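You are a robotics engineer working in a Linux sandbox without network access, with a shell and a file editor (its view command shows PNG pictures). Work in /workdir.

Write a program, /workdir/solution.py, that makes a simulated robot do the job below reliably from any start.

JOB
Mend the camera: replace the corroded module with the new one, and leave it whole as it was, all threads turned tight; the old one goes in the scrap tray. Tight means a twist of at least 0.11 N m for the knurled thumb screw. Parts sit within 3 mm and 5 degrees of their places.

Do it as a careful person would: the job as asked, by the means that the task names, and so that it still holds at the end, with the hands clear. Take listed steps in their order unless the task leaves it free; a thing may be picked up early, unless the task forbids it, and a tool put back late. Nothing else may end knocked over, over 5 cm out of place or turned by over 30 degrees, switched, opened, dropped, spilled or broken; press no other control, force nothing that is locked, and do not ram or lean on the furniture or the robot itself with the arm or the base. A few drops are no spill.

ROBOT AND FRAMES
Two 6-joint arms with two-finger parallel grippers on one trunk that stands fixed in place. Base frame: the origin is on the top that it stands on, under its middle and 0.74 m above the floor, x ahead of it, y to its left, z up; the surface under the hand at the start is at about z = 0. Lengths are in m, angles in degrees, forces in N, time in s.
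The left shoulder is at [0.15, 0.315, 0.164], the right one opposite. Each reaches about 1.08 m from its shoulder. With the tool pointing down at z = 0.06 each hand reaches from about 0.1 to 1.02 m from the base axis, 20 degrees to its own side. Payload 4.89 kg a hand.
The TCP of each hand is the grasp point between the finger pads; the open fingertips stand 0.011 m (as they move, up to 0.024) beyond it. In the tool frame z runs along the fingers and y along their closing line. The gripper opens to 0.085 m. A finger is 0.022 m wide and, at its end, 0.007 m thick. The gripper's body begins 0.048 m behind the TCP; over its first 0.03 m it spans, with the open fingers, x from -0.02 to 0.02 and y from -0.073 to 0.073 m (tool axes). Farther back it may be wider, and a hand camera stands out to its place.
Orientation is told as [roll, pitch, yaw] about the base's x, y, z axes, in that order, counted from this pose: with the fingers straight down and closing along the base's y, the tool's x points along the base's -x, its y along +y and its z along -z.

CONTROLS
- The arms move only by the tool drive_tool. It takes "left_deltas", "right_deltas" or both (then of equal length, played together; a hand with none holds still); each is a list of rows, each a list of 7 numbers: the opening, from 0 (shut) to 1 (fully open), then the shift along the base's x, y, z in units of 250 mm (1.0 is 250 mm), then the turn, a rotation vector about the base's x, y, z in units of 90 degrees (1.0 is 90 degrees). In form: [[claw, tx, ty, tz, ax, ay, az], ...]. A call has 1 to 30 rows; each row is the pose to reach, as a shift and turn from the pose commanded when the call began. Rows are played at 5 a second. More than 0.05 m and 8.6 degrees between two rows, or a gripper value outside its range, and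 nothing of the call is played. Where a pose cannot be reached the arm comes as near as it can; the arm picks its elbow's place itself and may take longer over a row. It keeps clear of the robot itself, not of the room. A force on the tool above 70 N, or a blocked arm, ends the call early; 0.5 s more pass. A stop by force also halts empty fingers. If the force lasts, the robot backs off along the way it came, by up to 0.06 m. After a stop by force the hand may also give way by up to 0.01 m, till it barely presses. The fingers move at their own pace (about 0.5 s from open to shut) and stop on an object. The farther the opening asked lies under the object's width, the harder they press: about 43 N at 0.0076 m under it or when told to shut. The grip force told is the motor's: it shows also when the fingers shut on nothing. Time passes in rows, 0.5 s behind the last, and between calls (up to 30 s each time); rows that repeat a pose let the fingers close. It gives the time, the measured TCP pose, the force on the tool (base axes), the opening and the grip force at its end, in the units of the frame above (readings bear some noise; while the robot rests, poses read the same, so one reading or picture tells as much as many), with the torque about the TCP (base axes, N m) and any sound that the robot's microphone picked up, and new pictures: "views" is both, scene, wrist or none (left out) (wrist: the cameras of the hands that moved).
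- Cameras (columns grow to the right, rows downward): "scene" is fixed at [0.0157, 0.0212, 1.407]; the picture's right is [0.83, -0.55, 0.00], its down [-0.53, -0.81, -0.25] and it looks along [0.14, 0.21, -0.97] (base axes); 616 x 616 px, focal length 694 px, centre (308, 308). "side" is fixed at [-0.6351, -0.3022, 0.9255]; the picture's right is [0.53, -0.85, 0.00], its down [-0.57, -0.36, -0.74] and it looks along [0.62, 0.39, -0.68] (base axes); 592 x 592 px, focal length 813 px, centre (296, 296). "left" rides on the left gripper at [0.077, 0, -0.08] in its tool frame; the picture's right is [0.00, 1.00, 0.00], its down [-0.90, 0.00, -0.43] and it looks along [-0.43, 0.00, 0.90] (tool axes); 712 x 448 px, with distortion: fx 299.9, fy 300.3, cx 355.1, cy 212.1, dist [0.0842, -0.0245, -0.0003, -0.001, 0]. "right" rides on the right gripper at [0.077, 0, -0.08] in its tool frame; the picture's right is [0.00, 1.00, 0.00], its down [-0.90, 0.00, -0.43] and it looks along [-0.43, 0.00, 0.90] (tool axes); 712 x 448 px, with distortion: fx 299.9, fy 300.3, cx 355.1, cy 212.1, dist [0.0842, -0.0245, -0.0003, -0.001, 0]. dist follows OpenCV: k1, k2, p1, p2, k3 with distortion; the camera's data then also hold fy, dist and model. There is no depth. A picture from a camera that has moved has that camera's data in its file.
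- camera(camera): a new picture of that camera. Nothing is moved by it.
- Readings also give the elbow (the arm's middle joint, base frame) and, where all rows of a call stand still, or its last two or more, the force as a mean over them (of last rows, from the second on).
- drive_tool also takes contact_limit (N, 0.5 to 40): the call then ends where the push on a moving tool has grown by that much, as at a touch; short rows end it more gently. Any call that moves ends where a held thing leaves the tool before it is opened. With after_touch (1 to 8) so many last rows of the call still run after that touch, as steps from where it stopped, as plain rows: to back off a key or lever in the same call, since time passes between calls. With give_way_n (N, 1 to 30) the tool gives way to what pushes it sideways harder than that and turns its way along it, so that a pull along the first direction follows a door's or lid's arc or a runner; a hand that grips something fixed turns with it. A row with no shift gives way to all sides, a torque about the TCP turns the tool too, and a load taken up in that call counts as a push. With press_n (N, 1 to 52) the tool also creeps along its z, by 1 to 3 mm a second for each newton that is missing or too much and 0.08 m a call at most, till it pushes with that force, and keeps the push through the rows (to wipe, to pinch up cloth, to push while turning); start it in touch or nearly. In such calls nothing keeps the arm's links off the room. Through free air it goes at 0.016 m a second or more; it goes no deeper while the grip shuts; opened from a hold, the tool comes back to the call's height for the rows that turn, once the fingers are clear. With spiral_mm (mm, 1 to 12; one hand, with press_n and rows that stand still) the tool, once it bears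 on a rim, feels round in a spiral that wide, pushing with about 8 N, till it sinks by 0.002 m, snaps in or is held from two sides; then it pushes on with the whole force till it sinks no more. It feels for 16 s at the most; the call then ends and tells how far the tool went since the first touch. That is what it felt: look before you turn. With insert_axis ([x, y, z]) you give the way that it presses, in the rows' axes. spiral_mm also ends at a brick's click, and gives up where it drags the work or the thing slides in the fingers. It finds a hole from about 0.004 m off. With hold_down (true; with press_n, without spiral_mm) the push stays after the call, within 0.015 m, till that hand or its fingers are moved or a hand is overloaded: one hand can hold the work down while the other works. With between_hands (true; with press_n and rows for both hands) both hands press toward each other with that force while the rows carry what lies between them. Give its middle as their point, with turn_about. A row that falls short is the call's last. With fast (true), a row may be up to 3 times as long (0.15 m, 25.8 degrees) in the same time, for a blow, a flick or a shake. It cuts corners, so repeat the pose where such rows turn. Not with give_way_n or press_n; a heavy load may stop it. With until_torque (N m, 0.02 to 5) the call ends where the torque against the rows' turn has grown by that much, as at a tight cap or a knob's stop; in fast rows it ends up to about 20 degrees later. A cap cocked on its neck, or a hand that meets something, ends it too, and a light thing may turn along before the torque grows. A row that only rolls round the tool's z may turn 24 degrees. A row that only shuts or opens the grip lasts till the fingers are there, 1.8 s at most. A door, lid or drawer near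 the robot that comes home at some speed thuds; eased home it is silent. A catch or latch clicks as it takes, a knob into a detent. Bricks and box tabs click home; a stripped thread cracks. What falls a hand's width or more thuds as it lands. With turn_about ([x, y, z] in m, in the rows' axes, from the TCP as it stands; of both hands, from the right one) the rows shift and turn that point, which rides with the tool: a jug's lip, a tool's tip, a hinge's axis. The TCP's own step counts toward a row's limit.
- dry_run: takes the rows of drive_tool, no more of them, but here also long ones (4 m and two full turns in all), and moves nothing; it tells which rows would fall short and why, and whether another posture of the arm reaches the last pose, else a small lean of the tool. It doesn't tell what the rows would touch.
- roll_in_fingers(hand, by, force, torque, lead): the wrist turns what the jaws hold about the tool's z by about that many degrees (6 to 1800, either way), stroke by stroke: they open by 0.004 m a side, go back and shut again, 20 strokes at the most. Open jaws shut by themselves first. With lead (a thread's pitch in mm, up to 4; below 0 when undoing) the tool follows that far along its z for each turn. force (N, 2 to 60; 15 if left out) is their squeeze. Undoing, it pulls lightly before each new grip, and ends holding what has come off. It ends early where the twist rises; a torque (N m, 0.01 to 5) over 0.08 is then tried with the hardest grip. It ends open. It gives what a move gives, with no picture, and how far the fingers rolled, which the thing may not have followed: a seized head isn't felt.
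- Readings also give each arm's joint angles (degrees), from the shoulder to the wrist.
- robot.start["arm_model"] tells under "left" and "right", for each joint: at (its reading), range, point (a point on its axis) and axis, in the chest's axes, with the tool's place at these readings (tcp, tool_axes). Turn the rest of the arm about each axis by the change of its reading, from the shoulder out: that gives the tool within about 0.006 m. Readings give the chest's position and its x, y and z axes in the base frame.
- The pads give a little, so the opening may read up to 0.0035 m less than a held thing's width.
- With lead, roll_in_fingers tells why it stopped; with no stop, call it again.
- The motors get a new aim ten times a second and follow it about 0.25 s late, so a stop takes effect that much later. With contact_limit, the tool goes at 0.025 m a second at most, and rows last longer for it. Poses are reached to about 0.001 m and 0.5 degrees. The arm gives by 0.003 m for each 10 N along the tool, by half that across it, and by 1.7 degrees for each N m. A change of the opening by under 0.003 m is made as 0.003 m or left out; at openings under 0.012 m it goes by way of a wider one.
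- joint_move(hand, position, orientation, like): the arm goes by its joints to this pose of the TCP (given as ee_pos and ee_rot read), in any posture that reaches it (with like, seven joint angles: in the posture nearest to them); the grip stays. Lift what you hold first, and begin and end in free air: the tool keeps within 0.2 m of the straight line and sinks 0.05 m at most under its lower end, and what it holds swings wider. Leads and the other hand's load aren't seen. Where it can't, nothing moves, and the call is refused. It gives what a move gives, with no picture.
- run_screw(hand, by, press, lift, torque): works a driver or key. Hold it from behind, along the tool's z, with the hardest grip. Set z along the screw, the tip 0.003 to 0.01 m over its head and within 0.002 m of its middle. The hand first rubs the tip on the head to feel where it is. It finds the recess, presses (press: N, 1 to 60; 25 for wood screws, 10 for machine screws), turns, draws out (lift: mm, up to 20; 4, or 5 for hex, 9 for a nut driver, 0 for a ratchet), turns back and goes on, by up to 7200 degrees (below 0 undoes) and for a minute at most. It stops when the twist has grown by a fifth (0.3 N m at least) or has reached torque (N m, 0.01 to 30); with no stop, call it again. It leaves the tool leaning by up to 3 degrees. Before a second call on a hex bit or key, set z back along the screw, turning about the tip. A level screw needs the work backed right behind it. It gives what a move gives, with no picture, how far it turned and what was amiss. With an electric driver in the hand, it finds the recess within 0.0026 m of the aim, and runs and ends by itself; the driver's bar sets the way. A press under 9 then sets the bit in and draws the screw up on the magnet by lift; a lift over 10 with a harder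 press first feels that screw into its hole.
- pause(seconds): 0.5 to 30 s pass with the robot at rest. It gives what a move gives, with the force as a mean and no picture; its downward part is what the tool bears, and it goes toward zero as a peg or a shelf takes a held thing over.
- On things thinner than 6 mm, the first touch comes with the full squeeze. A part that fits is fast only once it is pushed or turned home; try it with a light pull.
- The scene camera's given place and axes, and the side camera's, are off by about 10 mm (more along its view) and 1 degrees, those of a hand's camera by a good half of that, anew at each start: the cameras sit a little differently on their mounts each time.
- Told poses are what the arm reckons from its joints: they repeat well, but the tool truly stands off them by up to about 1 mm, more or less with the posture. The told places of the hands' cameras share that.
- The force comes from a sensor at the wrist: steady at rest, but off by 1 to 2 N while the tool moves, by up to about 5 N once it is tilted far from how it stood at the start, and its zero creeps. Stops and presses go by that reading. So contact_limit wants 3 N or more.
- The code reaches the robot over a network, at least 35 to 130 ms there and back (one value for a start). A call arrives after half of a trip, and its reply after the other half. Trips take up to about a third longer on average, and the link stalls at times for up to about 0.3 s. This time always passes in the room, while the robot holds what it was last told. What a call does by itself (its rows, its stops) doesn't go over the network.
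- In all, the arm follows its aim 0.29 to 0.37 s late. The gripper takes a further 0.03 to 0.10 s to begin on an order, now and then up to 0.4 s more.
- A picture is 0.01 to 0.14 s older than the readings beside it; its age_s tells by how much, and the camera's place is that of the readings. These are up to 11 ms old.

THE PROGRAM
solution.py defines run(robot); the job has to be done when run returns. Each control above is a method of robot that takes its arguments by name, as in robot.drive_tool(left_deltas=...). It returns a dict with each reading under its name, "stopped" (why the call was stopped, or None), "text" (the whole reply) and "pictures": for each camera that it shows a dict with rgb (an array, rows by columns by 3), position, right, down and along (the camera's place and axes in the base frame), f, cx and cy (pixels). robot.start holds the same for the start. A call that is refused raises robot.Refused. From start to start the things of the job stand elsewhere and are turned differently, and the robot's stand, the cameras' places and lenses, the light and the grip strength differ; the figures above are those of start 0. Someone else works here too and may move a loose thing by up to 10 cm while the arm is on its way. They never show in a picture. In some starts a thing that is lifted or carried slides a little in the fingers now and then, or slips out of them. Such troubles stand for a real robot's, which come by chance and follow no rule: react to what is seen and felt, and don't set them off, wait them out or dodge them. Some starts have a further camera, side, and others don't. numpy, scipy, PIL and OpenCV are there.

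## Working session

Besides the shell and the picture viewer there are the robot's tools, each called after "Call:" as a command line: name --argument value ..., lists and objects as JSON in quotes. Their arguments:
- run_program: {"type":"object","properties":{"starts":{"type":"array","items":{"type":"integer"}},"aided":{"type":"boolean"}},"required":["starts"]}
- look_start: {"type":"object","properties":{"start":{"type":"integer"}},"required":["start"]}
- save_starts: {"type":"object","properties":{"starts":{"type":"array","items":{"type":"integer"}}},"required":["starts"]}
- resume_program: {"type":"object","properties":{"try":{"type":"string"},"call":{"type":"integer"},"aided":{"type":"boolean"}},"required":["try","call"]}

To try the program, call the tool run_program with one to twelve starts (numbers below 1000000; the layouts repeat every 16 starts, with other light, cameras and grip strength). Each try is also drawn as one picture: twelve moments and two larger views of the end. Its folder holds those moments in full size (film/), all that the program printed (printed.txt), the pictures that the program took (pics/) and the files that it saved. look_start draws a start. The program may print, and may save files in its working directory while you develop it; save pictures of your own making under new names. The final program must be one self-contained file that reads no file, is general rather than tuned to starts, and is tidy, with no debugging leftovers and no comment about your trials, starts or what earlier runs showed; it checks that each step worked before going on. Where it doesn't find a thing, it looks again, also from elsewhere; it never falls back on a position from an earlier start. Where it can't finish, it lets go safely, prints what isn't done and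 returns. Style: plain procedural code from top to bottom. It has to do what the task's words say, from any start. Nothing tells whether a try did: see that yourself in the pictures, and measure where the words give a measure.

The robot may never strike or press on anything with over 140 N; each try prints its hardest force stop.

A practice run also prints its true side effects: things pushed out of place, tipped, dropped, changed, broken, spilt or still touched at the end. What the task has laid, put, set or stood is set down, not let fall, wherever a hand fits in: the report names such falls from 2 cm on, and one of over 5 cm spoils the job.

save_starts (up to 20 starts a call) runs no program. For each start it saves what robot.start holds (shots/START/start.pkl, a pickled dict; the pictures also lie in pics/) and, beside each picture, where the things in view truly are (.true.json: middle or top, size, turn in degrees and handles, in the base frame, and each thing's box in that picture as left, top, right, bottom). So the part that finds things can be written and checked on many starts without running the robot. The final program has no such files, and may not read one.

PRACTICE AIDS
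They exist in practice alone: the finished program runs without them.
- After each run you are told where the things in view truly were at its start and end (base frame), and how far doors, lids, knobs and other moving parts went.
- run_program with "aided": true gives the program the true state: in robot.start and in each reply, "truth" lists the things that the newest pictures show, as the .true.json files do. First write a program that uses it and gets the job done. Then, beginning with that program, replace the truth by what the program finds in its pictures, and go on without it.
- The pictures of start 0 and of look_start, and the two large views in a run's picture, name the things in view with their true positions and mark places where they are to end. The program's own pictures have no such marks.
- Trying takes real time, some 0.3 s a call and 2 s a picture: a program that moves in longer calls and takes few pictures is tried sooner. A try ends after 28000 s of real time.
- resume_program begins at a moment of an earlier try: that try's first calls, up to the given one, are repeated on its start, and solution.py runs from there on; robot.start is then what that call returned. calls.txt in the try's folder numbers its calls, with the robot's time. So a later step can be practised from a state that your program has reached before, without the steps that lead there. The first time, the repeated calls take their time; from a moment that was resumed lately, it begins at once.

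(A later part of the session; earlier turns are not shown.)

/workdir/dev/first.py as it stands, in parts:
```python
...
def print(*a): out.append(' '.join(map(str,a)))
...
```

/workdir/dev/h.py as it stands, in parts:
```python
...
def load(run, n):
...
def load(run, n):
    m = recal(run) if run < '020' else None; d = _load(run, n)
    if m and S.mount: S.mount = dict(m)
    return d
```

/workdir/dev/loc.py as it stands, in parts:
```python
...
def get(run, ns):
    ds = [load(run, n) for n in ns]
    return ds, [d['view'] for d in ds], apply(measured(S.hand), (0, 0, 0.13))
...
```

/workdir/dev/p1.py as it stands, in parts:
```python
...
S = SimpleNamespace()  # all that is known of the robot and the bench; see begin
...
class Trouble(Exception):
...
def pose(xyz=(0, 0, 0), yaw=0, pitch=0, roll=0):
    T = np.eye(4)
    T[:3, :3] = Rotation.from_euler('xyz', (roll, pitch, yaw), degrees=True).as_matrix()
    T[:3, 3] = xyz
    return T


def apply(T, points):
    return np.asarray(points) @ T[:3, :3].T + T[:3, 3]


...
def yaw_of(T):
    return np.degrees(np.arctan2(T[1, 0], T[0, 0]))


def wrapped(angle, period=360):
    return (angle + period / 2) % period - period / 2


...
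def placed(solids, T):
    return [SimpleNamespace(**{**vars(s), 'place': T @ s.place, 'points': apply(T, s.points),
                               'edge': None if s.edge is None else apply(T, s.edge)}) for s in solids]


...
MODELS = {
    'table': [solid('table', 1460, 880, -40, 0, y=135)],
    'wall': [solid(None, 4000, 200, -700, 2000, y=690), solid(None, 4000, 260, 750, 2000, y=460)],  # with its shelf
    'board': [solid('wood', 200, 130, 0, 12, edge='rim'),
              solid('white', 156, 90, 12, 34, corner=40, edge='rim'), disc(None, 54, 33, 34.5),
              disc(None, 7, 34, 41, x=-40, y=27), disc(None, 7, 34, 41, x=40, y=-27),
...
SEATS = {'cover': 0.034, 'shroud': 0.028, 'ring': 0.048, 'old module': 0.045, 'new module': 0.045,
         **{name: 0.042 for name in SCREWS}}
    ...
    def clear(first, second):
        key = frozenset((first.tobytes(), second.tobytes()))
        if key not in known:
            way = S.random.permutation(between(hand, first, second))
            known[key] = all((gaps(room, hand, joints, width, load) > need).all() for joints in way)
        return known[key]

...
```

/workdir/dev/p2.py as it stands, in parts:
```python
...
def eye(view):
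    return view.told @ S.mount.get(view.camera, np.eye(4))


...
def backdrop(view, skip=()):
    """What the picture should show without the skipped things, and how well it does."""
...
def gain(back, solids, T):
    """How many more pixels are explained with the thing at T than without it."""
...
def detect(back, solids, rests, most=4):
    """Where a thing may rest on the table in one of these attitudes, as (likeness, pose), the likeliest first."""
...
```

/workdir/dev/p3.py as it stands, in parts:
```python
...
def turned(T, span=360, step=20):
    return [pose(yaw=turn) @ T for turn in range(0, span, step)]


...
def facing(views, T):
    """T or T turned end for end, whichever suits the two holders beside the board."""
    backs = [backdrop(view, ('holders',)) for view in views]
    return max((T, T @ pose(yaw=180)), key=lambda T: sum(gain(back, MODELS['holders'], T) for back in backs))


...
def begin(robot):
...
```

```bash
cd /workdir; head -c 3500 runs/055_start191/log.txt | cut -c1-220; echo; grep -c . runs/055_start191/log.txt; cat dev/harness.py
```

```text
   c1 2 l find_bench>shift_by>straight 3 [0.3834, -0.0564, 0.4101] [-0.1, 0.2, -0.2] F [-0.2, -0.4, -0.4] Tz 0.0 w 0.0851 
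   c2 3 r find_bench>shift_by>straight 4 [0.4301, -0.4898, 0.4104] [0.0, 0.0, 0.0] F [-0.5, -0.3, -0.7] Tz -0.01 w 0.0851 
   c3 8 l find_bench>draw_in>go 13 [0.2564, 0.1303, 0.4098] [0.0, -0.1, -55.8] F [-0.4, 0.0, 0.5] Tz 0.0 w 0.0851 
Looking again: there is no clear way for the right arm
   c4 39 r attempt>find_bench>go 2 [0.4302, -0.4898, 0.4103] [0.0, 0.0, 0.0] F [-0.3, 0.0, -0.7] Tz -0.01 w 0.0851 
   c5 40 l board_guesses>draw_in>go 2 [0.2565, 0.1302, 0.4098] [0.0, -0.1, -55.8] F [-0.1, -0.2, 0.4] Tz 0.01 w 0.0851 
  c6 pic v001 left ['find_bench', 'board_guesses']
  c7 pic v002 scene ['find_bench', 'board_guesses']
   c8 42 l find_bench>draw_in>go 2 [0.2565, 0.1302, 0.4098] [0.0, -0.1, -55.8] F [-0.4, -0.4, 0.3] Tz 0.0 w 0.0851 
   c9 47 r survey_board>look_at>go 17 [0.2136, -0.0959, 0.28] [-0.1, 39.7, 29.8] F [-0.9, 0.6, 1.5] Tz 0.09 w 0.0851 
  c10 pic v003 right ['survey_board', 'look_at']
   c11 52 r survey_board>look_at>go 19 [0.2284, -0.0503, 0.2801] [35.4, -18.3, 134.4] F [-1.0, 0.7, 1.4] Tz 0.08 w 0.0851 
   c12 55 r survey_board>look_at>go 11 [0.2365, -0.028, 0.2808] [-0.3, -39.9, -164.6] F [-1.5, 0.8, 1.6] Tz 0.09 w 0.0851 
  c13 pic v004 right ['survey_board', 'look_at']
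   c14 59 r survey_board>look_at>go 17 [0.2542, -0.1386, 0.2864] [38.9, 9.9, 84.2] F [-1.6, 1.8, 1.8] Tz 0.16 w 0.0851 
   c15 62 r survey_board>look_at>go 13 [0.2433, -0.2045, 0.2802] [0.1, 40.4, 0.0] F [-1.3, 1.9, 2.0] Tz 0.19 w 0.0851 
  c16 pic v005 right ['survey_board', 'look_at']
  CAL 3 share 0.94 [  31.6 -150.3    0. ] z([0. 0. 1.]) y90.1 [array([-5.18,  5.88,  2.21]), array([ 0.88,  0.29, -0.52])] err [-0.4 -0.3 -0.5] truth [0.032, -0.15, 0.062] yaw 90.0 tilt 0 0.2s
  FIT tray like 0.98 [205.1 -20.5   0. ] z([0. 0. 1.]) y62.5 moved [-0.3  0.   0. ] [0. 0. 0.] err [-0.9 -0.5 -0. ] truth None yaw 63.0 tilt None
  FIT tray like 0.57 [204.2 -20.1   0. ] z([0. 0. 1.]) y62.8 moved [0. 0. 0.] [0. 0. 0.] err [-1.8 -0.1 -0. ] truth None yaw 63.0 tilt None
  FIT tray like 0.95 [205.6 -19.2   0. ] z([0. 0. 1.]) y62.1 moved [-0.3  0.3  0. ] [0. 0. 0.] err [-0.4  0.8 -0. ] truth None yaw 63.0 tilt None
  FIT new module like 0.87 [-64.  101.2  15. ] z([-0.588  0.809  0.   ]) y126.0 moved [ 0.8 -0.4  0. ] [-0.   0.  -1.8] err [-1.   0.2 -0. ] truth [-0.063, 0.101, 0.015] yaw 125.0 tilt 90
  FIT new module like 0.60 [  13.3 -361.4   21. ] z([0. 0. 1.]) y1.8 moved [-1.3 -2.4  0. ] [0.  0.  1.8] err [  76.3 -462.4    6. ] truth [-0.063, 0.101, 0.015] yaw 125.0 tilt 90
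  FIT new module like 0.84 [-62.5  99.8  15. ] z([-0.579  0.815  0.   ]) y125.4 moved [ 0.9 -0.5  0. ] [ 0.  -0.  -1.1] err [ 0.5 -1.2  0. ] truth [-0.063, 0.101, 0.015] yaw 125.0 tilt 90
  FIT new module like 0.56 [-69.7  96.9  15. ] z([-0.998  0.062  0.   ]) y176.5 moved [-3.2  3.5  0. ] [0.  0.  0.5] err [-6.7 -4.1 -0. ] truth [-0.063, 0.101, 0.015] yaw 125.0 tilt 90
  TABLE 2.0s 
     leaflet [-276.1  -63.     0. ] z([0. 0. 1.]) y101.3 no truth 
     tray [205.1 -20.5   0. ] z([0. 0. 1.]) y62.5 err [-0.9 -0.5 -0. ] truth None yaw 63.0 tilt None 
     new module [-64.  101.2  15. ] z([-0.588  0.809  0.   ]) y126.0 err [-1.   0.2 -0. ] truth [-0.063, 0.101, 0.015] yaw 125.0 tilt 90
   c17 68 r survey_board>look_at>go 9 [0.032, -0.2107, 0.1701] [0.0, -0.2, -0.3] F [-0.3, -0.3, 0.3] Tz 0.0 w 0.0851 
  c18 pic v006 right ['survey_board', 'look_at']
   c19 73 r survey_board>l

612


# ======== practice harness (never part of the final file)
import pickle as _pk, time as _tm, traceback as _tb
_DROPS = {}
_H = SimpleNamespace(held=None, when=None, drops=0, step_drops=0, n=0, truth={}, all=[], calls=0, log=open('log.txt', 'w'))
import builtins as _b
def print(*a, **k):
    _b.print(*a, file=_H.log, flush=True)
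    if a and isinstance(a[0], str) and a[0].startswith(('Mishap', 'Stopped', 'The ', 'Looking')): _b.print(*a)
def _fmt(T):
    return '%s z(%s) y%.1f' % (np.round(T[:3, 3] * 1000, 1), np.round(T[:3, 2], 3), yaw_of(T))
class _Proxy:
    def __init__(s, r): s.r = r; s.start = r.start; s.Refused = r.Refused
    def camera(s, camera):
        r = s.r.camera(camera=camera); _H.n += 1; _H.calls += 1
        _H.truth = {}; _H.all = r.get('truth') or []
        for t in r.get('truth') or []: _H.truth.setdefault(t['name'], t)
        st = {k: v for k, v in vars(S).items() if k not in ('robot', 'first_views', 'reply', 'held')}
        st['held'] = dict(vars(S.held)) if S.held else None
        st['reply'] = {k: v for k, v in S.reply.items() if k not in ('pictures', 'truth')}
        who = [f.name for f in _tb.extract_stack() if f.name not in ('wrap', '<lambda>')][-6:-2]
        _pk.dump(dict(pic=r['pictures'][camera], cam=camera, S=st, truth=r.get('truth'), who=who), open('v%03d.pkl' % _H.n, 'wb'))
        print('  c%d pic v%03d' % (_H.calls, _H.n), camera, who[-2:])
        return r
    def drive_tool(s, **k):
        h = S.hand; names = [f.name for f in _tb.extract_stack()]
        if S.held is not None and S.held is not _H.held:
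            _H.held = S.held; _H.when = _H.rng.choice(['lift', 'go', 'lower'], p=[.35, .4, .25]) if _H.rng.random() < _DROPS.get(S.held.name, 0) and _H.drops < _DROPS.get('most', 4) and _H.step_drops < 1 else None
        stage = 'lift' if names[-5:-3] == ['pick', 'straight'] else 'go' if 'carry_to' in names else 'lower' if 'lower' in names else None
        if S.held is not None and _H.when and stage == _H.when:
            rows = k[h + '_deltas']; at = int(_H.rng.integers(max(len(rows) - 1, 1))); grip = rows[0][0]; _H.when = None; _H.drops += 1; _H.step_drops += 1
            k[h + '_deltas'] = [list(x) if i < at else [min((S.held.width + 0.007) / OPEN, 1)] + list(x[1:]) for i, x in enumerate(rows[:at + 2])]
            s.r.drive_tool(**k); _H.calls += 1
            r = s.r.drive_tool(**{h + '_deltas': [[grip, 0, 0, 0, 0, 0, 0]] * 2}); r = dict(r); r['stopped'] = 'emulated'
            _b.print('  DROP', S.held.name, stage); print('  DROP', S.held.name, stage, at, len(rows), 'board xyz', np.round((inv(S.things['board']) @ pose(r[h + '_ee_pos']))[:3, 3] * 1000))
        else: r = s.r.drive_tool(**k)
        _H.calls += 1
        std = ('t:', 'left_', 'right_', 'chest', 'left joints', 'right joints', 'stops so far')
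        ex = [l.split('; the commanded')[0][:230] for l in r['text'].split('\n') if not l.startswith(std)]
        who = [f.name for f in _tb.extract_stack() if f.name not in ('play', 'follow', 'drive_tool', 'wrap')][-3:]
        print('   c%d %.0f %s' % (_H.calls, r['t'], h[0]), '>'.join(who), len(k[h + '_deltas']), r[h + '_ee_pos'], r[h + '_ee_rot'], 'F', r[h + '_force'], 'Tz', r[h + '_torque'][2], 'w', r[h + '_gripper_width'], ' | '.join(ex))
        return r
_NAMES = {'cover': ('dome cover', 0.0275), 'shroud': ('lens shroud', 0.018), 'ring': ('infrared lamp ring', 0.005), 'old module': ('corroded module', 0), 'new module': ('new module', 0), 'tray': ('scrap', 0.004), 'leaflet': ('leaflet', 0.133), **{n: ('knurled thumb screw', 0.0005) for n in SCREWS}}
def _err(name, T):
    t = min([t for t in _H.all if t['name'] == _NAMES[name][0]], key=lambda t: norm(T[:3, 3] - t.get('centre', t.get('top'))), default=None)
    if not t: return 'no truth'
    return 'err %s truth %s yaw %s tilt %s' % (np.round((apply(T, (0, 0, _NAMES[name][1])) - t.get('centre', t.get('top'))) * 1000, 1), t.get('centre'), t['yaw'], t.get('tilt'))
def _watch(name, after):
    f = globals()[name]
    def wrap(*a, **k):
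        t = _tm.process_time(); r = f(*a, **k); after(r, a, _tm.process_time() - t); return r
    globals()[name] = wrap
_watch('fitted', lambda r, a, t: print('  FIT', a[0], 'like %.2f' % r[0], _fmt(r[1]), 'moved', np.round(difference(a[2], r[1])[0] * 1000, 1), np.round(difference(a[2], r[1])[1], 1), _err(a[0], r[1])))
_watch('refine', lambda r, a, t: len(a) > 4 and a[4] and print('  CAL', len(a[0]), 'share %.2f' % r[1], _fmt(r[0]), [np.round(x * k, 2) for x, k in zip(difference(np.eye(4), S.mount.get(S.hand, np.eye(4))), (1000, 1))], _err('cover', r[0] @ pose((0, 0, .034))), '%.1fs' % t))
_watch('survey_table', lambda r, a, t: print('  TABLE', '%.1fs' % t, *['\n     %s %s %s' % (n, _fmt(S.things[n]), _err(n, S.things[n])) for n in ('leaflet', 'tray', 'new module') if n in S.things]))
_watch('plan', lambda r, a, t: print('  PLAN none') if r is None else print('  PLAN', a, r[0], 'lean', r[1].lean, 'w', r[1].width, r[3], 'board xy', np.round((inv(S.things['board']) @ r[2])[:3, 3] * 1000), '%.1fs' % t))
_watch('locate', lambda r, a, t: print('  LOCATE none') if r[1] is None else print('  LOCATE', a[0], 'sure %.2f' % r[0], _fmt(r[1]), 'tilt %.0f' % np.degrees(np.arccos(np.clip(r[1][2, 2], -1, 1))), 'board', np.round((inv(S.things['board']) @ r[1])[:3, 3] * 1000), _err(a[0], r[1]), '%.1fs' % t))
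_check_hold = check_hold
def check_hold(view, finely):
    before = held_pose(); _check_hold(view, finely); d = difference(before, held_pose())
    print('  HOLD', S.held.name, finely, 'traced' * bool(S.held.traced), np.round(d[0] * 1000, 1), np.round(d[1], 1), 'was', _err(S.held.name, before).split(' truth')[0], 'now', _err(S.held.name, held_pose()), 'own yaw %.1f' % yaw_of(held_pose()))
_watch('ease_in', lambda r, a, t: print('  EASED %.1f' % (r * 1000)))
_watch('plug_in', lambda r, a, t: print('  PLUGGED %.1f' % (r * 1000)))
_watch('press_cover', lambda r, a, t: print('  PRESSED %.1f' % (1000 * apply(measured(S.hand), (0, 0, fingertips(opening())))[2] - 42)))
_watch('route', lambda r, a, t: t > 1 and print('  ROUTE', len(r), '%.1fs' % t))
_watch('feel_screw', lambda r, a, t: print('  FELT', _fmt(S.things['board'])))
_watch('swing_round', lambda r, a, t: print('  SWING', r[0], len(r[1])))
_run, _attempt, _job, _begin = run, attempt, job, begin
_H.step = 0
def attempt(action, *a):
    r = _attempt(action, *a); _H.step += 1; _H.step_drops = 0
    st = {k: v for k, v in vars(S).items() if k not in ('robot', 'first_views', 'reply')}
    _pk.dump((st, _H.step, _H.calls, _H.n), open('s%02d.pkl' % _H.step, 'wb')); print('  STEP', _H.step, 'call', _H.calls)
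    return r
def job():
    return _job()[_H.step:]
def begin(robot):
    if '_RESUME' not in globals(): return _begin(robot)
    import base64, zlib
    st, _H.step, _H.calls, _H.n = min((_pk.loads(zlib.decompress(base64.b64decode(x))) for x in _RESUME), key=lambda e: sum(norm(e[0]['aim'][h][:3, 3] - robot.start[h + '_ee_pos']) for h in SIDES))
    robot.start.setdefault('pictures', {})
    vars(S).update(_DEFAULTS); vars(S).update(st); S.robot, S.reply = robot, robot.start
_DEFAULTS = {'bad_grips': [], 'snapped': False, 'rocked': False, 'stiff_plug': False, 'traced': {}}
def run(robot):
    _H.rng = np.random.default_rng(int(robot.start['pictures']['scene']['rgb'].sum()) if 'scene' in (robot.start.get('pictures') or {}) else 1)
    _run(_Proxy(robot))
```

```bash
cd /workdir; cat dev/p2.py
```

```text
# ---------------------------------------------------------------- seeing

# Ranges of brightness, blueness and greenness (logarithms), counted from the table's colour.
RANGES = {'table': ((-1.3, 0.7), (-0.15, 0.3), (-0.15, 0.15)),
          'wood': ((-1.3, 1.2), (-1.4, -0.52), (-0.1, 0.4)),
          'white': ((-0.3, 3), (-0.58, -0.17), (-0.16, 0.16)),
          'cream': ((-1.5, 3), (-0.8, -0.3), (0.04, 0.3)),
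          'dark': ((-4, -0.2), (-0.6, -0.17), (-0.2, 0.2)),
          'metal': ((-4, 3), (-0.55, -0.11), (-0.2, 0.2)),
          'green': ((-4, 3), (-0.7, 0.3), (0.17, 4)),
          'red': ((-4, 3), (-4, -0.5), (-4, -0.3)),
          'rust': ((-4, 1), (-4, -0.5), (-0.3, 0.4)),
          'hollow': None, 'any': None, None: None}
COLOURS = list(RANGES)
TABLE, UNKNOWN = COLOURS.index('table'), COLOURS.index(None)
FLAT, UPRIGHT, FREE = (0, 1, 5), (0, 1, 2, 5), (0, 1, 2, 3, 4, 5)
MAP_SIDE, MAP_CELL = 241, 0.005


def view_of(picture, camera):
    """A picture without its distortion, with how well each pixel suits each colour."""
    K = np.array([[picture['f'], 0, picture['cx']], [0, picture.get('fy', picture['f']), picture['cy']], [0, 0, 1]])
    height, width = picture['rgb'].shape[:2]
    u, v = cv2.initUndistortRectifyMap(K, np.array(picture.get('dist', np.zeros(5)), float), None, K,
                                       (width, height), cv2.CV_32FC1)
    told = np.eye(4)
    told[:3, :3] = Rotation.from_matrix(np.c_[picture['right'], picture['down'], picture['along']]).as_matrix()
    told[:3, 3] = picture['position']
    arms = [arm_balls(hand, joints_now(hand), S.reply[hand + '_gripper_width']) for hand in SIDES]
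    view = SimpleNamespace(camera=camera, told=told, K=K, arms=np.vstack(arms[0] + arms[1]),
                           rgb=cv2.remap(picture['rgb'].astype(np.float32), u, v, cv2.INTER_LINEAR),
                           blank=(u < 1) | (v < 1) | (u > width - 2) | (v > height - 2))
    traits = traits_of(view)
    view.suits = np.zeros((len(COLOURS), height, width), np.float16)
    for k, colour in enumerate(COLOURS[:-3]):
        inside = [np.minimum(trait - low, high - trait) for trait, (low, high) in zip(traits, RANGES[colour])]
        view.suits[k] = np.clip(0.5 + np.minimum.reduce(inside) / 0.08, 0, 1)
    view.suits[COLOURS.index('hollow')] = view.suits[[COLOURS.index('dark'), COLOURS.index('green')]].max(0)
    view.suits[COLOURS.index('any')] = 1 - view.suits[TABLE]
    return view


def traits_of(view):
    """Each pixel's brightness, blueness and greenness, counted from those of the table, the bluest large area."""
    red, green, blue = cv2.split(np.log(cv2.GaussianBlur(view.rgb, (0, 0), 0.7) + 8))
    traits = np.array([(red + green + blue) / 3, blue - red, 2 * green - red - blue])
    samples = traits[:, (expected(view)[0] == TABLE) & (traits[0] > 3.6)]
    normal = np.array([4.7, 0.3, 0])
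    if samples.shape[1] > 3000:
        normal[1] = np.percentile(samples[1], 85, method='nearest')
        for _ in range(2):
            normal = np.median(samples[:, np.abs(samples[1] - normal[1]) < 0.13], axis=1)
    traits -= normal[:, None, None]
    traits[1] -= np.clip((-0.7 - traits[0]) / 0.6, 0, 1) * np.maximum(traits[1] + 0.3, 0)  # near black counts as grey
    return traits


def eye(view):
    return view.told @ S.mount.get(view.camera, np.eye(4))


def pixels(view, points):
    """The pixels of points that are given in the camera's frame."""
    return (points / points[:, 2:]) @ view.K[:2].T


def at_height(view, pixel, z):
    camera = eye(view)
    ray = camera[:3, :3] @ inv(view.K) @ (*pixel, 1)
    return camera[:3, 3] + ray * (z - camera[2, 3]) / min(ray[2], -1e-3)


def hull(view, points):
    return cv2.convexHull(pixels(view, points).astype(np.float32))[:, 0]


def top_face(metal, T):
    """The corners of the face that points up, or None for a lying roller. Upright faces of metal mirror the table."""
    if metal.corner and abs(T[2, 2]) < 0.7:
        return None
    return metal.points[np.argsort(apply(T, metal.points)[:, 2])[len(metal.points) // 2:]]


def paint(view, solids, T, margin=None):
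    """Which solid shows at each pixel (-1: none), and the part of the picture that this covers."""
    to_camera = inv(eye(view)) @ T
    height, outlines = inv(to_camera)[2, 3], []
    for k in sorted(range(len(solids)), key=lambda k: -abs(solids[k].place[2, 3] - height)):
        points = apply(to_camera, solids[k].points)
        ahead = points[:, 2] > 0.02
        if not ahead.all():
            a, b = points[ahead][:, None], points[~ahead][None]
            cuts = a + (b - a) * (a[..., 2:] - 0.02) / (a[..., 2:] - b[..., 2:])
            points = np.vstack([points[ahead], cuts.reshape(-1, 3)])
        if solids[k].colour == 'metal' and ahead.all():
            top = top_face(solids[k], T)
            if top is None:
                near_end = min(np.split(points, 2), key=lambda end: norm(end.mean(0)))
                outlines += [(k, hull(view, points)), (len(solids), hull(view, near_end))]
            else:
                outlines += [(len(solids), hull(view, points)), (k, hull(view, apply(to_camera, top)))]
        elif len(points):
            outlines.append((k, hull(view, points)))
    low, high = np.zeros(2, int), np.array(view.blank.shape[::-1])
    if margin is not None and outlines:
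        corners = np.vstack([outline for _, outline in outlines])
        low = np.clip(corners.min(0) - margin, 0, high - 1).astype(int)
        high = np.clip(corners.max(0) + margin + 1, low + 1, high).astype(int)
    shown = np.full((high - low)[::-1], -1, np.int16)
    for k, outline in outlines:
        cv2.fillConvexPoly(shown, np.round((outline - low) * 16).astype(np.int32), k, shift=4)
    return shown, (slice(low[1], high[1]), slice(low[0], high[0]))


def colours_of(solids):
    return np.array([COLOURS.index(s.colour) for s in solids] + [UNKNOWN])


def expected(view, skip=()):
    """The colour that each pixel should have without the skipped things, and where the arms hide them."""
    colour = np.full(view.blank.shape, UNKNOWN if 'table' in S.things else TABLE)
    names = [name for name in S.things if name not in (*skip, 'wall', 'unseen')]
    for name in sorted(names, key=lambda name: corners_of(name, S.things[name])[:, 2].max() - 0.02 * (name in MODULES)):
        shown, _ = paint(view, MODELS[name], S.things[name])
        colour = np.where(shown < 0, colour, colours_of(MODELS[name])[shown])
    hidden = view.blank.astype(np.uint8)
    centres = apply(inv(eye(view)), view.arms[:, :3])
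    for centre, radius in zip(centres, view.arms[:, 3] + 0.002):
        if centre[2] > 1.3 * radius + 0.01:
            middle = tuple(int(x) for x in pixels(view, centre[None])[0])
            cv2.circle(hidden, middle, int(view.K[0, 0] * radius * norm(centre) / centre[2] ** 2) + 1, 1, -1)
    if S.held and S.held.name not in skip:
        shown, _ = paint(view, MODELS[S.held.name], measured(S.hand) @ S.held.in_tool)
        hidden |= cv2.dilate((shown >= 0).astype(np.uint8), np.ones((9, 9)))
    return np.where(hidden > 0, UNKNOWN, colour), hidden > 0


def backdrop(view, skip=()):
    """What the picture should show without the skipped things, and how well it does."""
    colour, hidden = expected(view, skip)
    known = colour != UNKNOWN
    usual = np.take_along_axis(view.suits, colour[None], 0)[0].astype(np.float32)
    return SimpleNamespace(view=view, colour=colour, hidden=hidden, known=known, usual=usual,
                           strange=(1 - usual) * known)


def gain(back, solids, T):
    """How many more pixels are explained with the thing at T than without it."""
    shown, box = paint(back.view, solids, T, 0)
    step = 1 + int(np.sqrt(shown.size) / 110)
    box = tuple(slice(side.start, side.stop, step) for side in box)
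    colour = colours_of(solids)[shown[::step, ::step]]
    own = np.take_along_axis(back.view.suits[(slice(None), *box)], colour[None], 0)[0]
    return ((own - back.usual[box]) * (back.known[box] & (colour != UNKNOWN))).sum() * step ** 2


def likeness(back, solids, T):
    """Near 1 where the thing shows at T in its colours, with nothing unexplained around it."""
    shown, box = paint(back.view, solids, T, 12)
    colour, covered = colours_of(solids)[shown], (shown >= 0).astype(np.uint8)
    seen, whole = (colour != UNKNOWN) & back.known[box], (colour != UNKNOWN).sum()
    if seen.sum() < np.clip(0.3 * whole, 30, 4000):
        return 0
    own = np.take_along_axis(back.view.suits[(slice(None), *box)], colour[None], 0)[0]
    around = cv2.distanceTransform(1 - covered, cv2.DIST_L2, 3)
    around = (around > 1.5) & (around < np.clip(0.15 * np.sqrt(covered.sum()), 4, 12)) & back.known[box]
    corners = pixels(back.view, apply(inv(eye(back.view)) @ T, np.vstack([s.points for s in solids])))
    in_sight = ((corners > 0) & (corners < back.known.shape[::-1])).all(1).mean() * seen.sum() / whole
    spill = back.strange[box][around].sum() / (around.sum() + 1)
    return (own[seen].astype(float).mean() - spill) * min(0.4 + in_sight, 1)


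def stirred(T, free, amounts):
    """T, changed in its free directions: shifts in m, turns in radians."""
    change = np.zeros(6)
    change[list(free)] = amounts
    return nudged(T, change[:3], np.degrees(change[3:]))


def climb(backs, solids, T, free, step, rounds=4):
    """The pose near T that explains the most, sought in steps that get smaller."""
    size = max(np.abs(s.points).max() for s in solids)
    best = sum(gain(back, solids, T) for back in backs)
    for _ in range(rounds):
        moves = np.diag([step if axis < 3 else min(step / size, 0.3) for axis in free])
        for _ in range(12):
            before = best
            for move in (*moves, *-moves):
                trial = stirred(T, free, move)
                value = sum(gain(back, solids, trial) for back in backs)
                if value > best:
                    best, T = value, trial
            if best == before:
                break
        step /= 2
    return best, T


def edge_marks(back, solids, T, reach):
    """Points on the thing's edges, with the pixel, the normal and the strength of the edge seen near each."""
    view, to_camera = back.view, inv(eye(back.view)) @ T
    shown, _ = paint(view, solids, T)
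    points, normals, owners = [], [], []
    for k, s in enumerate(solids):
        top = top_face(s, T) if s.colour == 'metal' else None
        edge = s.edge if top is None else top
        if edge is not None and apply(to_camera, edge)[:, 2].min() > 0.02:
            flat = pixels(view, apply(to_camera, edge))
            order = cv2.convexHull(flat.astype(np.float32), returnPoints=False)[:, 0]
            for a, b in zip(order, np.roll(order, -1)):
                run = flat[b] - flat[a]
                for share in np.arange(S.random.uniform(0, 3), min(norm(run), 2000), 3) / norm(run):
                    points.append(edge[a] + share * (edge[b] - edge[a]))
                    normals.append(np.array([run[1], -run[0]]) / norm(run))
                    owners.append(k)
    points, normals = np.reshape(points, (-1, 3)), np.reshape(normals, (-1, 2))
    flat = pixels(view, apply(to_camera, points))
    size = np.array(shown.shape[::-1])
    inner, outer = (np.clip(np.round(flat + k * normals), 0, size - 1).astype(int).T[::-1] for k in (-1.5, reach))
    keep = (shown[tuple(inner)] == owners) & ~back.hidden[tuple(inner)] & ~back.hidden[tuple(outer)]
    keep &= ((flat > reach + 2) & (flat < size - reach - 3)).all(1)
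    points, normals, flat = points[keep], normals[keep], flat[keep]
    if not keep.any():
        return points, flat, normals, np.zeros(0)
    offsets = np.arange(-reach - 1, reach + 1.1, 0.5)
    line = flat[:, None] + offsets[:, None] * normals[:, None]
    profile = sum(cv2.remap(view.rgb, (line + k * normals[:, None, ::-1] * (1, -1)).astype(np.float32), None,
                            cv2.INTER_CUBIC) for k in (-1, 0, 1)) / 3
    slope = norm(profile[:, 2:] - profile[:, :-2], axis=2)
    peak = 1 + (slope * np.exp(-0.5 * (offsets[1:-1] / reach) ** 2))[:, 1:-1].argmax(1)
    left, top, right = (slope[np.arange(len(peak)), peak + k] for k in (-1, 0, 1))
    offset = offsets[1 + peak] + np.clip(0.25 * (right - left) / np.maximum(2 * top - left - right, 1e-3), -0.5, 0.5)
    return points, flat + offset[:, None] * normals, normals, np.clip(top / 10 - 0.3, 0, 1)


def refine(backs, solids, T, free, guesses=None, reaches=(4, 2.5, 2)):
    """Fit the thing's edges; gives its pose and the share of them that fit.

    With guesses, one rough pose for each picture, the camera's seat on its mount is fitted too.
    """
    camera, share = backs[0].view.camera, 0
    for turn, reach in enumerate(reaches):
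        starts = guesses if guesses and turn == 0 else [T] * len(backs)
        marks = [edge_marks(back, solids, start, reach) for back, start in zip(backs, starts)]
        strengths = np.concatenate([mark[3] for mark in marks])
        if strengths.sum() < 12:
            return T, 0
        mount = S.mount.get(camera, np.eye(4))

        def misses(x):
            thing = stirred(T, free, x[:len(free)])
            fixed = stirred(mount, FREE, x[len(free):]) if guesses else mount
            return np.concatenate([
                ((pixels(back.view, apply(inv(back.view.told @ fixed) @ thing, points)) - flat) * normals).sum(1)
                for back, (points, flat, normals, _) in zip(backs, marks)])

        x = np.zeros(len(free) + (6 if guesses else 0))
        for scale in (30, 2, 0.6) if guesses else (1.5, 0.6):
            x = least_squares(lambda x: np.r_[misses(x) * strengths, 20 * x], x, loss='cauchy', f_scale=scale,
                              x_scale=0.001, max_nfev=25).x
        share = (strengths * (np.abs(misses(x)) < 1.2)).sum() / len(strengths)
        T = stirred(T, free, x[:len(free)])
        if guesses:
            S.mount[camera] = stirred(mount, FREE, x[len(free):])
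    return T, share


def middle_of(solids):
    """The middle of what shows of a thing."""
    shown = [s for s in solids if s.colour]
    return np.average([s.place[:3, 3] for s in shown], 0, [np.sort(s.half)[1:].prod() for s in shown])


def detect(back, solids, rests, most=4):
    """Where a thing may rest on the table in one of these attitudes, as (likeness, pose), the likeliest first."""
    view = back.view
    own = view.suits[[k for k in colours_of(solids) if k != UNKNOWN]].max(0)
    mask = cv2.morphologyEx((own * back.strange > 0.5).astype(np.uint8), cv2.MORPH_CLOSE, np.ones((3, 3)))
    _, _, stats, middles = cv2.connectedComponentsWithStats(cv2.morphologyEx(mask, cv2.MORPH_OPEN, np.ones((3, 3))))
    seeds = []
    for area, middle in zip(stats[1:, cv2.CC_STAT_AREA], middles[1:]):
        starts = []
        for rest in rests:
            centre = apply(rest, middle_of(solids))
            place = at_height(view, middle, centre[2])
            starts.append(nudged(rest, (place - centre) * (1, 1, 0)))
        whole = (paint(view, solids, starts[0], 0)[0] >= 0).sum()
        if norm(place[:2]) < 1.2 and whole > 60 and 0.12 < area / whole < 4:
            values = [gain(back, solids, T) for T in starts]
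            seeds.append((max(values) / whole, [starts[k] for k in np.argsort(values)[::-1][:5]]))
    step, found = 0.2 * max(np.abs(s.points).max() for s in solids), []
    for _, starts in sorted(seeds, key=lambda seed: -seed[0])[:most]:
        _, T = max((climb([back], solids, T, FLAT, step, 2) for T in starts), key=lambda result: result[0])
        _, T = climb([back], solids, T, FLAT, step / 2, 5)
        found.append((likeness(back, solids, T), T))
    return sorted(found, key=lambda entry: -entry[0])


def gathered(backs, solids, point, most=3):
    """The places near this point where the pictures agree on something unexplained in the thing's colours."""
    steps = np.arange(-0.12, 0.121, 0.006)
    grid = np.stack(np.meshgrid(point[0] + steps, point[1] + steps, np.arange(0.005, 0.09, 0.008)), -1).reshape(-1, 3)
    size, votes = np.median(np.ptp(np.vstack([s.points for s in solids]), axis=0)), np.zeros(len(grid))
    for back in backs:
        own = back.view.suits[[k for k in colours_of(solids) if k != UNKNOWN]].max(0) * (1 - back.usual) * back.known
        camera = inv(eye(back.view))
        blur = 0.35 * size * back.view.K[0, 0] / apply(camera, point)[2]
        own = cv2.GaussianBlur(own.astype(np.float32), (0, 0), blur)
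        spots = np.clip(np.round(pixels(back.view, apply(camera, grid))), 0, np.array(own.shape[::-1]) - 1).astype(int)
        votes += np.sqrt(own[spots[:, 1], spots[:, 0]])
    places = []
    while len(places) < most and votes.max() > 0.25 * len(backs):
        places.append(grid[votes.argmax()])
        votes[norm(grid - places[-1], axis=1) < 0.8 * size] = 0
    return places


def fit_freely(backs, solids, starts, free):
    """The pose that explains the pictures best, from the best of these starts, and how surely (0 to 1)."""
    starts = sorted(starts, key=lambda T: -sum(gain(back, solids, T) for back in backs))[:6]
    found = []
    for _, T in sorted((climb(backs, solids, T, free, 0.006, 2) for T in starts), key=lambda result: -result[0])[:3]:
        _, T = climb(backs, solids, T, free, 0.002, 2)
        found.append(judged(backs, solids, T, free))
    return max(found, key=lambda entry: entry[0])


def judged(backs, solids, T, free=FREE):
    """How surely the thing is near T, and its pose. Bare metal has to fit both by its colour and by its edges."""
    T, share = refine(backs, solids, T, free, reaches=(6, 3, 2))
    like = np.median([likeness(back, solids, T) for back in backs])
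    if solids[0].colour == 'metal':
        return min(like, share + 0.1), T
    return (like + share) / 2 if any(s.edge is not None for s in solids) else like, T


def map_points():
    """The cells of the map of the table, which is centred under the robot."""
    steps = (np.arange(MAP_SIDE) - MAP_SIDE // 2) * MAP_CELL
    x, y = np.meshgrid(steps, steps, indexing='ij')
    return np.c_[x.ravel(), y.ravel(), np.zeros(x.size)] + S.map_centre


def update_map(back):
    """Note which cells of the table this picture shows bare (1) or covered by something unknown (-1)."""
    points = apply(inv(eye(back.view)), map_points())
    flat = np.round(pixels(back.view, points)).astype(int)
    cells = np.flatnonzero((points[:, 2] > 0.05) & ((flat >= 0) & (flat < back.known.shape[::-1])).all(1))
    spots = flat[cells, 1], flat[cells, 0]
    table = cv2.erode((back.colour == TABLE).astype(np.uint8), np.ones((9, 9)))[spots] > 0
    S.map[cells[table]] = np.where(cv2.blur(back.usual, (3, 3))[spots][table] > 0.4, 1, -1)
```

Call:
save_starts --starts '[191]'

```text
shots/191: start.pkl, pics/000_scene.true.json, pics/000_right.true.json, pics/000_left.true.json, pics/000_side.true.json
```

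```bash
cd /workdir; ls shots | wc -l; ls shots | tr '\n' ' '; ls dev; cat dev/h.py
```

```text
76
0 1 10 100 101 102 103 104 105 106 107 108 109 11 110 111 112 113 114 115 116 117 118 119 12 120 121 122 123 124 125 126 127 128 129 13 131 132 133 134 135 136 137 138 139 14 140 141 142 143 144 145 146 147 148 149 15 150 151 152 153 154 155 156 157 158 191 2 3 4 5 6 7 8 88 9 _resume.py
ba.py
bench.py
drops.py
dry_lim.pkl
e1.py
e10.py
e2.py
e3.py
e4.py
e5.py
e6.py
e7.py
e8.py
e9.py
ed.py
first.py
guess.py
h.py
harness.py
held.py
k1.py
k2.py
k3.py
kin.py
l1.py
l2.py
l3.py
l4.py
lib0.py
loc.py
log.sh
loop.py
m1.npy
m1z.npy
mk.sh
mock.py
mocks.sh
mont.py
p1.py
p2.py
p3.py
plug.py
raket.py
res.py
scr.py
shape.py
shot.py
t1.py
t2.py
t3.py
t4.py
tw.py
v1.py
vis.py
x1.py
x2.py
x3.py
x4.py
x5.py
x6.py
"""offline helpers: load a saved picture + state"""
import sys, pickle, glob, time, json
exec(open('/workdir/dev/p1.py').read() + open('/workdir/dev/p2.py').read() + open('/workdir/dev/p3.py').read())
np.set_printoptions(precision=3, suppress=True, linewidth=200)
def load(run, n):
    d = pickle.load(open(glob.glob('/workdir/runs/%s/**/v%03d.pkl' % (run, n), recursive=True)[0], 'rb'))
    for k in list(vars(S)): delattr(S, k)
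    for k, v in d['S'].items(): setattr(S, k, v)
    S.held = SimpleNamespace(**S.held) if S.held else None; S.caution = getattr(S, 'caution', 0); S.traced = getattr(S, 'traced', {}); S.bad_grips = getattr(S, 'bad_grips', []); S.dead_ends = getattr(S, 'dead_ends', {'left': [], 'right': []})
    if 'holder' in S.things: S.things['holders'] = S.things.pop('holder'); S.things.pop('cradle', None)
    d['view'] = view_of(d['pic'], d['cam'])
    d['T'] = {}
    for t in d['truth'] or []: d['T'].setdefault(t['name'], t)
    return d
PAL = np.array([(60,90,140),(200,150,80),(255,255,255),(40,40,40),(150,150,150),(0,200,0),(255,0,0),(160,80,0),(255,0,255),(0,0,0)], np.uint8)
def outline(view, items, scale=1, box=None):
    im = np.clip(view.rgb, 0, 255).astype(np.uint8)
    x0, y0, x1, y1 = box or (0, 0, im.shape[1], im.shape[0])
    im = cv2.resize(np.ascontiguousarray(im[y0:y1, x0:x1]), None, fx=scale, fy=scale, interpolation=cv2.INTER_CUBIC)
    for solids, T, col in items:
        for s in solids:
            P = apply(inv(eye(view)) @ T, s.points)
            if P[:, 2].min() < 0.01: continue
            h = cv2.convexHull(pixels(view, P).astype(np.float32))[:, 0]
            cv2.polylines(im, [np.round(((h - (x0, y0) + 0.5) * scale - 0.5) * 16).astype(np.int32)], True, col, 1, cv2.LINE_AA, 4)
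    return im
def box_round(view, p, r):
    c = pixels(view, apply(inv(eye(view)), np.array([p], float)))[0].astype(int)
    H, W = view.blank.shape
    x0, y0 = int(np.clip(c[0] - r, 0, W - 2 * r)), int(np.clip(c[1] - r, 0, H - 2 * r))
    return x0, y0, x0 + 2 * r, y0 + 2 * r
def classes(view, box, scale, names=('table', 'metal', 'dark', 'green')):
    x0, y0, x1, y1 = box
    s = {n: view.suits[COLOURS.index(n)][y0:y1, x0:x1].astype(np.float32)[..., None] for n in COLOURS[:-2]}
    im = s['table'] * (0, 0, 160) + s['metal'] * (110, 110, 0) + s['dark'] * (140, 0, 0) + s['green'] * (0, 255, 0) + s['rust'] * (0, 90, 90)
    return cv2.resize(np.clip(im, 0, 255).astype(np.uint8), None, fx=scale, fy=scale, interpolation=cv2.INTER_NEAREST)
def sheet(ims, cols, out='/tmp/o.png'):
    h, w = max(i.shape[0] for i in ims), max(i.shape[1] for i in ims)
    big = np.zeros((h * ((len(ims) + cols - 1) // cols), w * cols, 3), np.uint8)
    for k, i in enumerate(ims): big[k // cols * h:k // cols * h + i.shape[0], k % cols * w:k % cols * w + i.shape[1]] = i
    cv2.imwrite(out, big[..., ::-1])
_load, _CAL = load, {}
def recal(run, verbose=False):
    """the mount of the near hand's camera, fitted anew with the present models"""
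    if run not in _CAL:
        views = []
        for n in range(1, 12):
            d = _load(run, n)
            if 'survey_board' not in d['who']: break
            views.append(d['view']); t = d['T'].get('dome cover') or t
        _load(run, len(views) + 1); S.things = {k: v for k, v in S.things.items()}; old = S.things['board']
        names, solids = assembly(); backs = [backdrop(v, names) for v in views]
        T, share = refine(backs, solids, old, FLAT, [old] * len(backs))
        _CAL[run] = dict(S.mount)
        if verbose:
            felt = pickle.load(open('/workdir/runs/%s/s05.pkl' % run, 'rb'))[0]['boards'][views[0].camera]
            print(run, len(views), 'share %.2f' % share, 'old-felt', np.round((old - felt)[:2, 3] * 1000, 1), 'new-felt', np.round((T - felt)[:2, 3] * 1000, 1), '%.2f' % difference(felt, T)[1][2], 'truth-felt', np.round((t['centre'] - felt[:3, 3])[:2] * 1000, 1))
    return _CAL[run]
def load(run, n):
    m = recal(run) if run < '020' else None; d = _load(run, n)
    if m and S.mount: S.mount = dict(m)
    return d
```

```bash
cd /workdir; cat dev/guess.py; cat > /tmp/g191.py <<'EOF'
exec(open('/workdir/dev/h.py').read())
import os
for n in sorted(map(int,os.listdir('/workdir/shots'))):
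    st=pickle.load(open('/workdir/shots/%d/start.pkl'%n,'rb'))
    vars(S).clear(); begin(SimpleNamespace(start=st))
    tr={}
    for f in glob.glob('/workdir/shots/%d/pics/*.true.json'%n):
        j=json.load(open(f)); j=j if isinstance(j,list) else j.get('things',j)
        for t in j: tr.setdefault(t['name'],t)
    solids, views = MODELS['board'] + placed(MODELS['cover'], pose((0, 0, SEATS['cover']))), S.first_views
    found = [entry for view in views for entry in detect(backdrop(view), solids, turned(np.eye(4), 180, 30))]
    like, T = max(found, key=lambda entry: entry[0], default=(0, None))
    c=tr.get('dome cover')
    if T is None: print(n,'none'); continue
    backs = [backdrop(view, ('holders',)) for view in views]
    g=[sum(gain(back, MODELS['holders'], X) for back in backs) for X in (T,T@pose(yaw=180))]
    F=facing(views,T)
    b=apply(inv(F),[S.base['left'],S.base['right'],(0,0,0)])[:,1]
    print(n,len(views),'like %.2f'%like,'err',np.round((F[:2,3]-c['centre'][:2])*1000),'%.0f'%wrapped(yaw_of(F)-c['yaw']),np.round(sorted(g)), 'bases y',b.round(2))
EOF
python3 /tmp/g191.py 2>&1 | tail -80
```

```text
exec(open('/workdir/dev/shot.py').read())
solids = MODELS['board'] + placed(MODELS['cover'], pose((0, 0, SEATS['cover'])))
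for n in [int(a) for a in sys.argv[1:]] or SHOTS:
    st, truth = shot(n); B = true_board(truth, n); out = []; best = None
    for v in S.first_views:
        f = detect(backdrop(v), solids, turned(np.eye(4), 180, 30))
        if f: out.append('%s %.2f%s' % (v.camera[:2], f[0][0], '' if norm((f[0][1] - B)[:2, 3]) < 0.05 else '!'))
        else: out.append('%s  -  ' % v.camera[:2])
        if f and (best is None or f[0][0] > best[0]): best = (*f[0], v.camera)
    T = facing(S.first_views, best[1]); S.first_views = [v for v in S.first_views if v.camera != 'side']
    print(n, n % 16, ' '.join(out), 'err %.0f mm %.0f deg' % (1000 * norm((T - B)[:2, 3]), wrapped(yaw_of(T) - yaw_of(B))), flush=True)
0 4 like 0.89 err [-1.  4.] 0 [-5083.  2657.] bases y [-0.22  0.37  0.03]
1 4 like 0.93 err [ -4. -14.] 1 [-10158.  -2172.] bases y [ 0.39 -0.21  0.05]
2 4 like 0.95 err [-1. -2.] -1 [-909.  404.] bases y [-0.06 -0.05 -0.11]
3 4 like 0.94 err [-5. 11.] -1 [-11160.   3207.] bases y [ 0.35 -0.23  0.02]
4 4 like 0.91 err [-13.   4.] 1 [-7759.  5428.] bases y [ 0.38 -0.22  0.04]
5 4 like 0.94 err [-0.  6.] -0 [-7265.  3017.] bases y [ 0.37 -0.23  0.03]
6 4 like 0.95 err [-8.  5.] -1 [-6996.  3243.] bases y [ 0.36 -0.22  0.03]
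7 4 like 0.96 err [11. -4.] 1 [-12630.   3011.] bases y [ 0.37 -0.23  0.03]
8 4 like 0.94 err [-4.  9.] 1 [-10709.   4420.] bases y [ 0.37 -0.23  0.03]
9 4 like 0.93 err [ -7. -11.] -0 [-9001.  5115.] bases y [ 0.38 -0.21  0.04]
10 4 like 0.93 err [25.  0.] -0 [-2962. -1339.] bases y [ 0.35 -0.24  0.01]
11 4 like 0.93 err [-3. -1.] 1 [-8600.  2654.] bases y [-0.22  0.36  0.03]
12 4 like 0.93 err [  2. -12.] 1 [-8666.  5135.] bases y [-0.23  0.35  0.02]
13 4 like 0.95 err [-9. 21.] 1 [-4059.  1908.] bases y [-0.2   0.38  0.05]
14 4 like 0.88 err [11. -8.] 1 [-3224.  4927.] bases y [ 0.37 -0.23  0.03]
15 4 like 0.91 err [-17.  -3.] -1 [-2894.  1403.] bases y [-0.04 -0.05  0.02]
88 4 like 0.96 err [-15.   5.] 0 [-10804.   5521.] bases y [ 0.38 -0.22  0.04]
100 4 like 0.91 err [-6. -5.] 0 [-6975.  2779.] bases y [ 0.38 -0.22  0.04]
101 4 like 0.94 err [-0. -5.] 1 [-8026.  3516.] bases y [ 0.38 -0.22  0.04]
102 4 like 0.94 err [  2. -12.] -0 [-9188.  3031.] bases y [ 0.38 -0.21  0.04]
103 4 like 0.91 err [3. 3.] -1 [-17497.   2609.] bases y [ 0.36 -0.23  0.02]
104 4 like 0.93 err [-16.   8.] -0 [-6569.  -100.] bases y [ 0.38 -0.22  0.04]
105 4 like 0.93 err [ 21. -16.] 0 [-5714.  5674.] bases y [ 0.37 -0.23  0.03]
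106 4 like 0.90 err [-5.  7.] 1 [-6859.  4567.] bases y [ 0.38 -0.22  0.03]
107 4 like 0.87 err [9. 4.] -1 [-9004.  5139.] bases y [-0.23  0.38  0.03]
108 4 like 0.93 err [-22.   1.] -1 [-8783.  3665.] bases y [-0.21  0.4   0.06]
109 4 like 0.90 err [-5.  7.] -1 [-8238.  8902.] bases y [-0.21  0.39  0.04]
110 4 like 0.86 err [  3. -16.] 0 [-2886.  2964.] bases y [ 0.38 -0.21  0.04]
111 4 like 0.87 err [10. -8.] -1 [-2316.   732.] bases y [-0.01 -0.02  0.04]
112 4 like 0.90 err [28.  5.] -0 [-5664. -1269.] bases y [-0.24  0.36  0.02]
113 4 like 0.90 err [-11. -11.] -0 [-7943.  1371.] bases y [ 0.39 -0.21  0.05]
114 4 like 0.88 err [11. 11.] -1 [-2300.   698.] bases y [-0.07 -0.05 -0.12]
115 4 like 0.93 err [ 3. -3.] -0 [-10160.   2748.] bases y [ 0.37 -0.22  0.03]
116 4 like 0.88 err [-8.  5.] -0 [-4953.  3111.] bases y [ 0.37 -0.22  0.03]
117 4 like 0.93 err [8. 2.] 0 [-11508.   3756.] bases y [ 0.37 -0.23  0.03]
118 4 like 0.96 err [-5.  8.] 1 [-9280.    -2.] bases y [ 0.38 -0.22  0.03]
119 4 like 0.90 err [-4. -7.] 1 [-11888.   5937.] bases y [ 0.39 -0.21  0.04]
120 4 like 0.96 err [-20.  -0.] 1 [-10593.   3770.] bases y [ 0.39 -0.21  0.05]
121 4 like 0.91 err [  3. -14.] 0 [-6143.  3606.] bases y [ 0.38 -0.22  0.04]
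122 4 like 0.85 err [-4. 24.] -0 [-6081.  3641.] bases y [ 0.35 -0.24  0.02]
123 4 like 0.90 err [ 8. -4.] 0 [-10631.   5207.] bases y [-0.23  0.36  0.02]
124 4 like 0.90 err [10. 19.] 0 [-7135.  3110.] bases y [-0.22  0.38  0.04]
125 4 like 0.90 err [ 7. 14.] -0 [-6680.  8033.] bases y [-0.22  0.38  0.04]
126 4 like 0.86 err [-2.  1.] -1 [-3920.  5173.] bases y [ 0.36 -0.22  0.03]
127 4 like 0.86 err [ 1. -9.] 1 [-2732.  1510.] bases y [-0.03 -0.02  0.03]
128 4 like 0.89 err [2. 5.] 0 [-6661.  3313.] bases y [-0.22  0.37  0.03]
129 4 like 0.92 err [-7. -9.] 1 [-11742.   4855.] bases y [ 0.4  -0.21  0.05]
131 4 like 0.91 err [-9. -0.] 0 [-13953.   4551.] bases y [ 0.38 -0.22  0.04]
132 4 like 0.89 err [-18.  -6.] 0 [-10051.   2313.] bases y [ 0.39 -0.21  0.05]
133 4 like 0.94 err [-2.  0.] 1 [-8077.  4351.] bases y [ 0.38 -0.22  0.04]
134 4 like 0.95 err [-1. 15.] -0 [-11079.   1924.] bases y [ 0.36 -0.23  0.02]
135 4 like 0.93 err [ -1. -12.] 0 [-10015.   1517.] bases y [ 0.38 -0.21  0.04]
136 4 like 0.96 err [ 1. 22.] 0 [-9577.  3387.] bases y [ 0.36 -0.24  0.02]
137 4 like 0.92 err [ -9. -20.] 0 [-6063.   626.] bases y [ 0.39 -0.2   0.05]
138 4 like 0.94 err [-6.  2.] 1 [-7899.  3968.] bases y [ 0.38 -0.22  0.04]
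139 4 like 0.91 err [ -1. -13.] -1 [-9155.  4286.] bases y [-0.23  0.38  0.03]
140 4 like 0.91 err [ 7. -0.] -1 [-6311.  4073.] bases y [-0.23  0.37  0.03]
141 4 like 0.93 err [-14.  -1.] 0 [-7506.  8112.] bases y [-0.21  0.38  0.04]
142 4 like 0.92 err [ 3. -6.] 1 [-3490.  4605.] bases y [ 0.38 -0.22  0.04]
143 4 like 0.86 err [ -2. -29.] -0 [-2780.  1363.] bases y [-0.03 -0.03  0.03]
144 4 like 0.91 err [13. 22.] 1 [-10427.   3857.] bases y [-0.21  0.36  0.03]
145 4 like 0.90 err [  1. -23.] 0 [-9374.  5222.] bases y [ 0.39 -0.21  0.05]
146 4 like 0.93 err [ 5. 15.] -0 [-846.  -39.] bases y [-0.06 -0.06 -0.12]
147 4 like 0.96 err [12. -8.] 0 [-8536.  4162.] bases y [ 0.37 -0.23  0.03]
148 4 like 0.88 err [7. 1.] 0 [-6317.  3730.] bases y [ 0.37 -0.23  0.03]
149 4 like 0.91 err [ -5. -12.] -1 [-8423.  2701.] bases y [ 0.38 -0.21  0.04]
150 4 like 0.96 err [-8. -6.] -0 [-7106.  1116.] bases y [ 0.38 -0.21  0.04]
151 4 like 0.95 err [1. 0.] -0 [-14414.   5590.] bases y [ 0.37 -0.22  0.03]
152 4 like 0.95 err [-7.  5.] -0 [-6294.   937.] bases y [ 0.37 -0.22  0.03]
153 4 like 0.92 err [  2. -15.] 0 [-6501.  4837.] bases y [ 0.38 -0.21  0.04]
154 4 like 0.92 err [-8. -4.] 0 [-10619.   4380.] bases y [ 0.38 -0.21  0.04]
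155 4 like 0.91 err [ 2. 14.] 1 [-8679.    22.] bases y [-0.21  0.37  0.04]
156 4 like 0.94 err [ 8. 11.] -0 [-8424.  5099.] bases y [-0.22  0.38  0.04]
157 4 like 0.94 err [15.  7.] -0 [-5758.  6777.] bases y [-0.23  0.37  0.03]
158 4 like 0.94 err [-18.  -1.] -0 [-3989.  3911.] bases y [ 0.38 -0.21  0.04]
191 4 like 0.88 err [-20. -33.] -0 [-3144.   751.] bases y [-0.04 -0.05  0.01]
```

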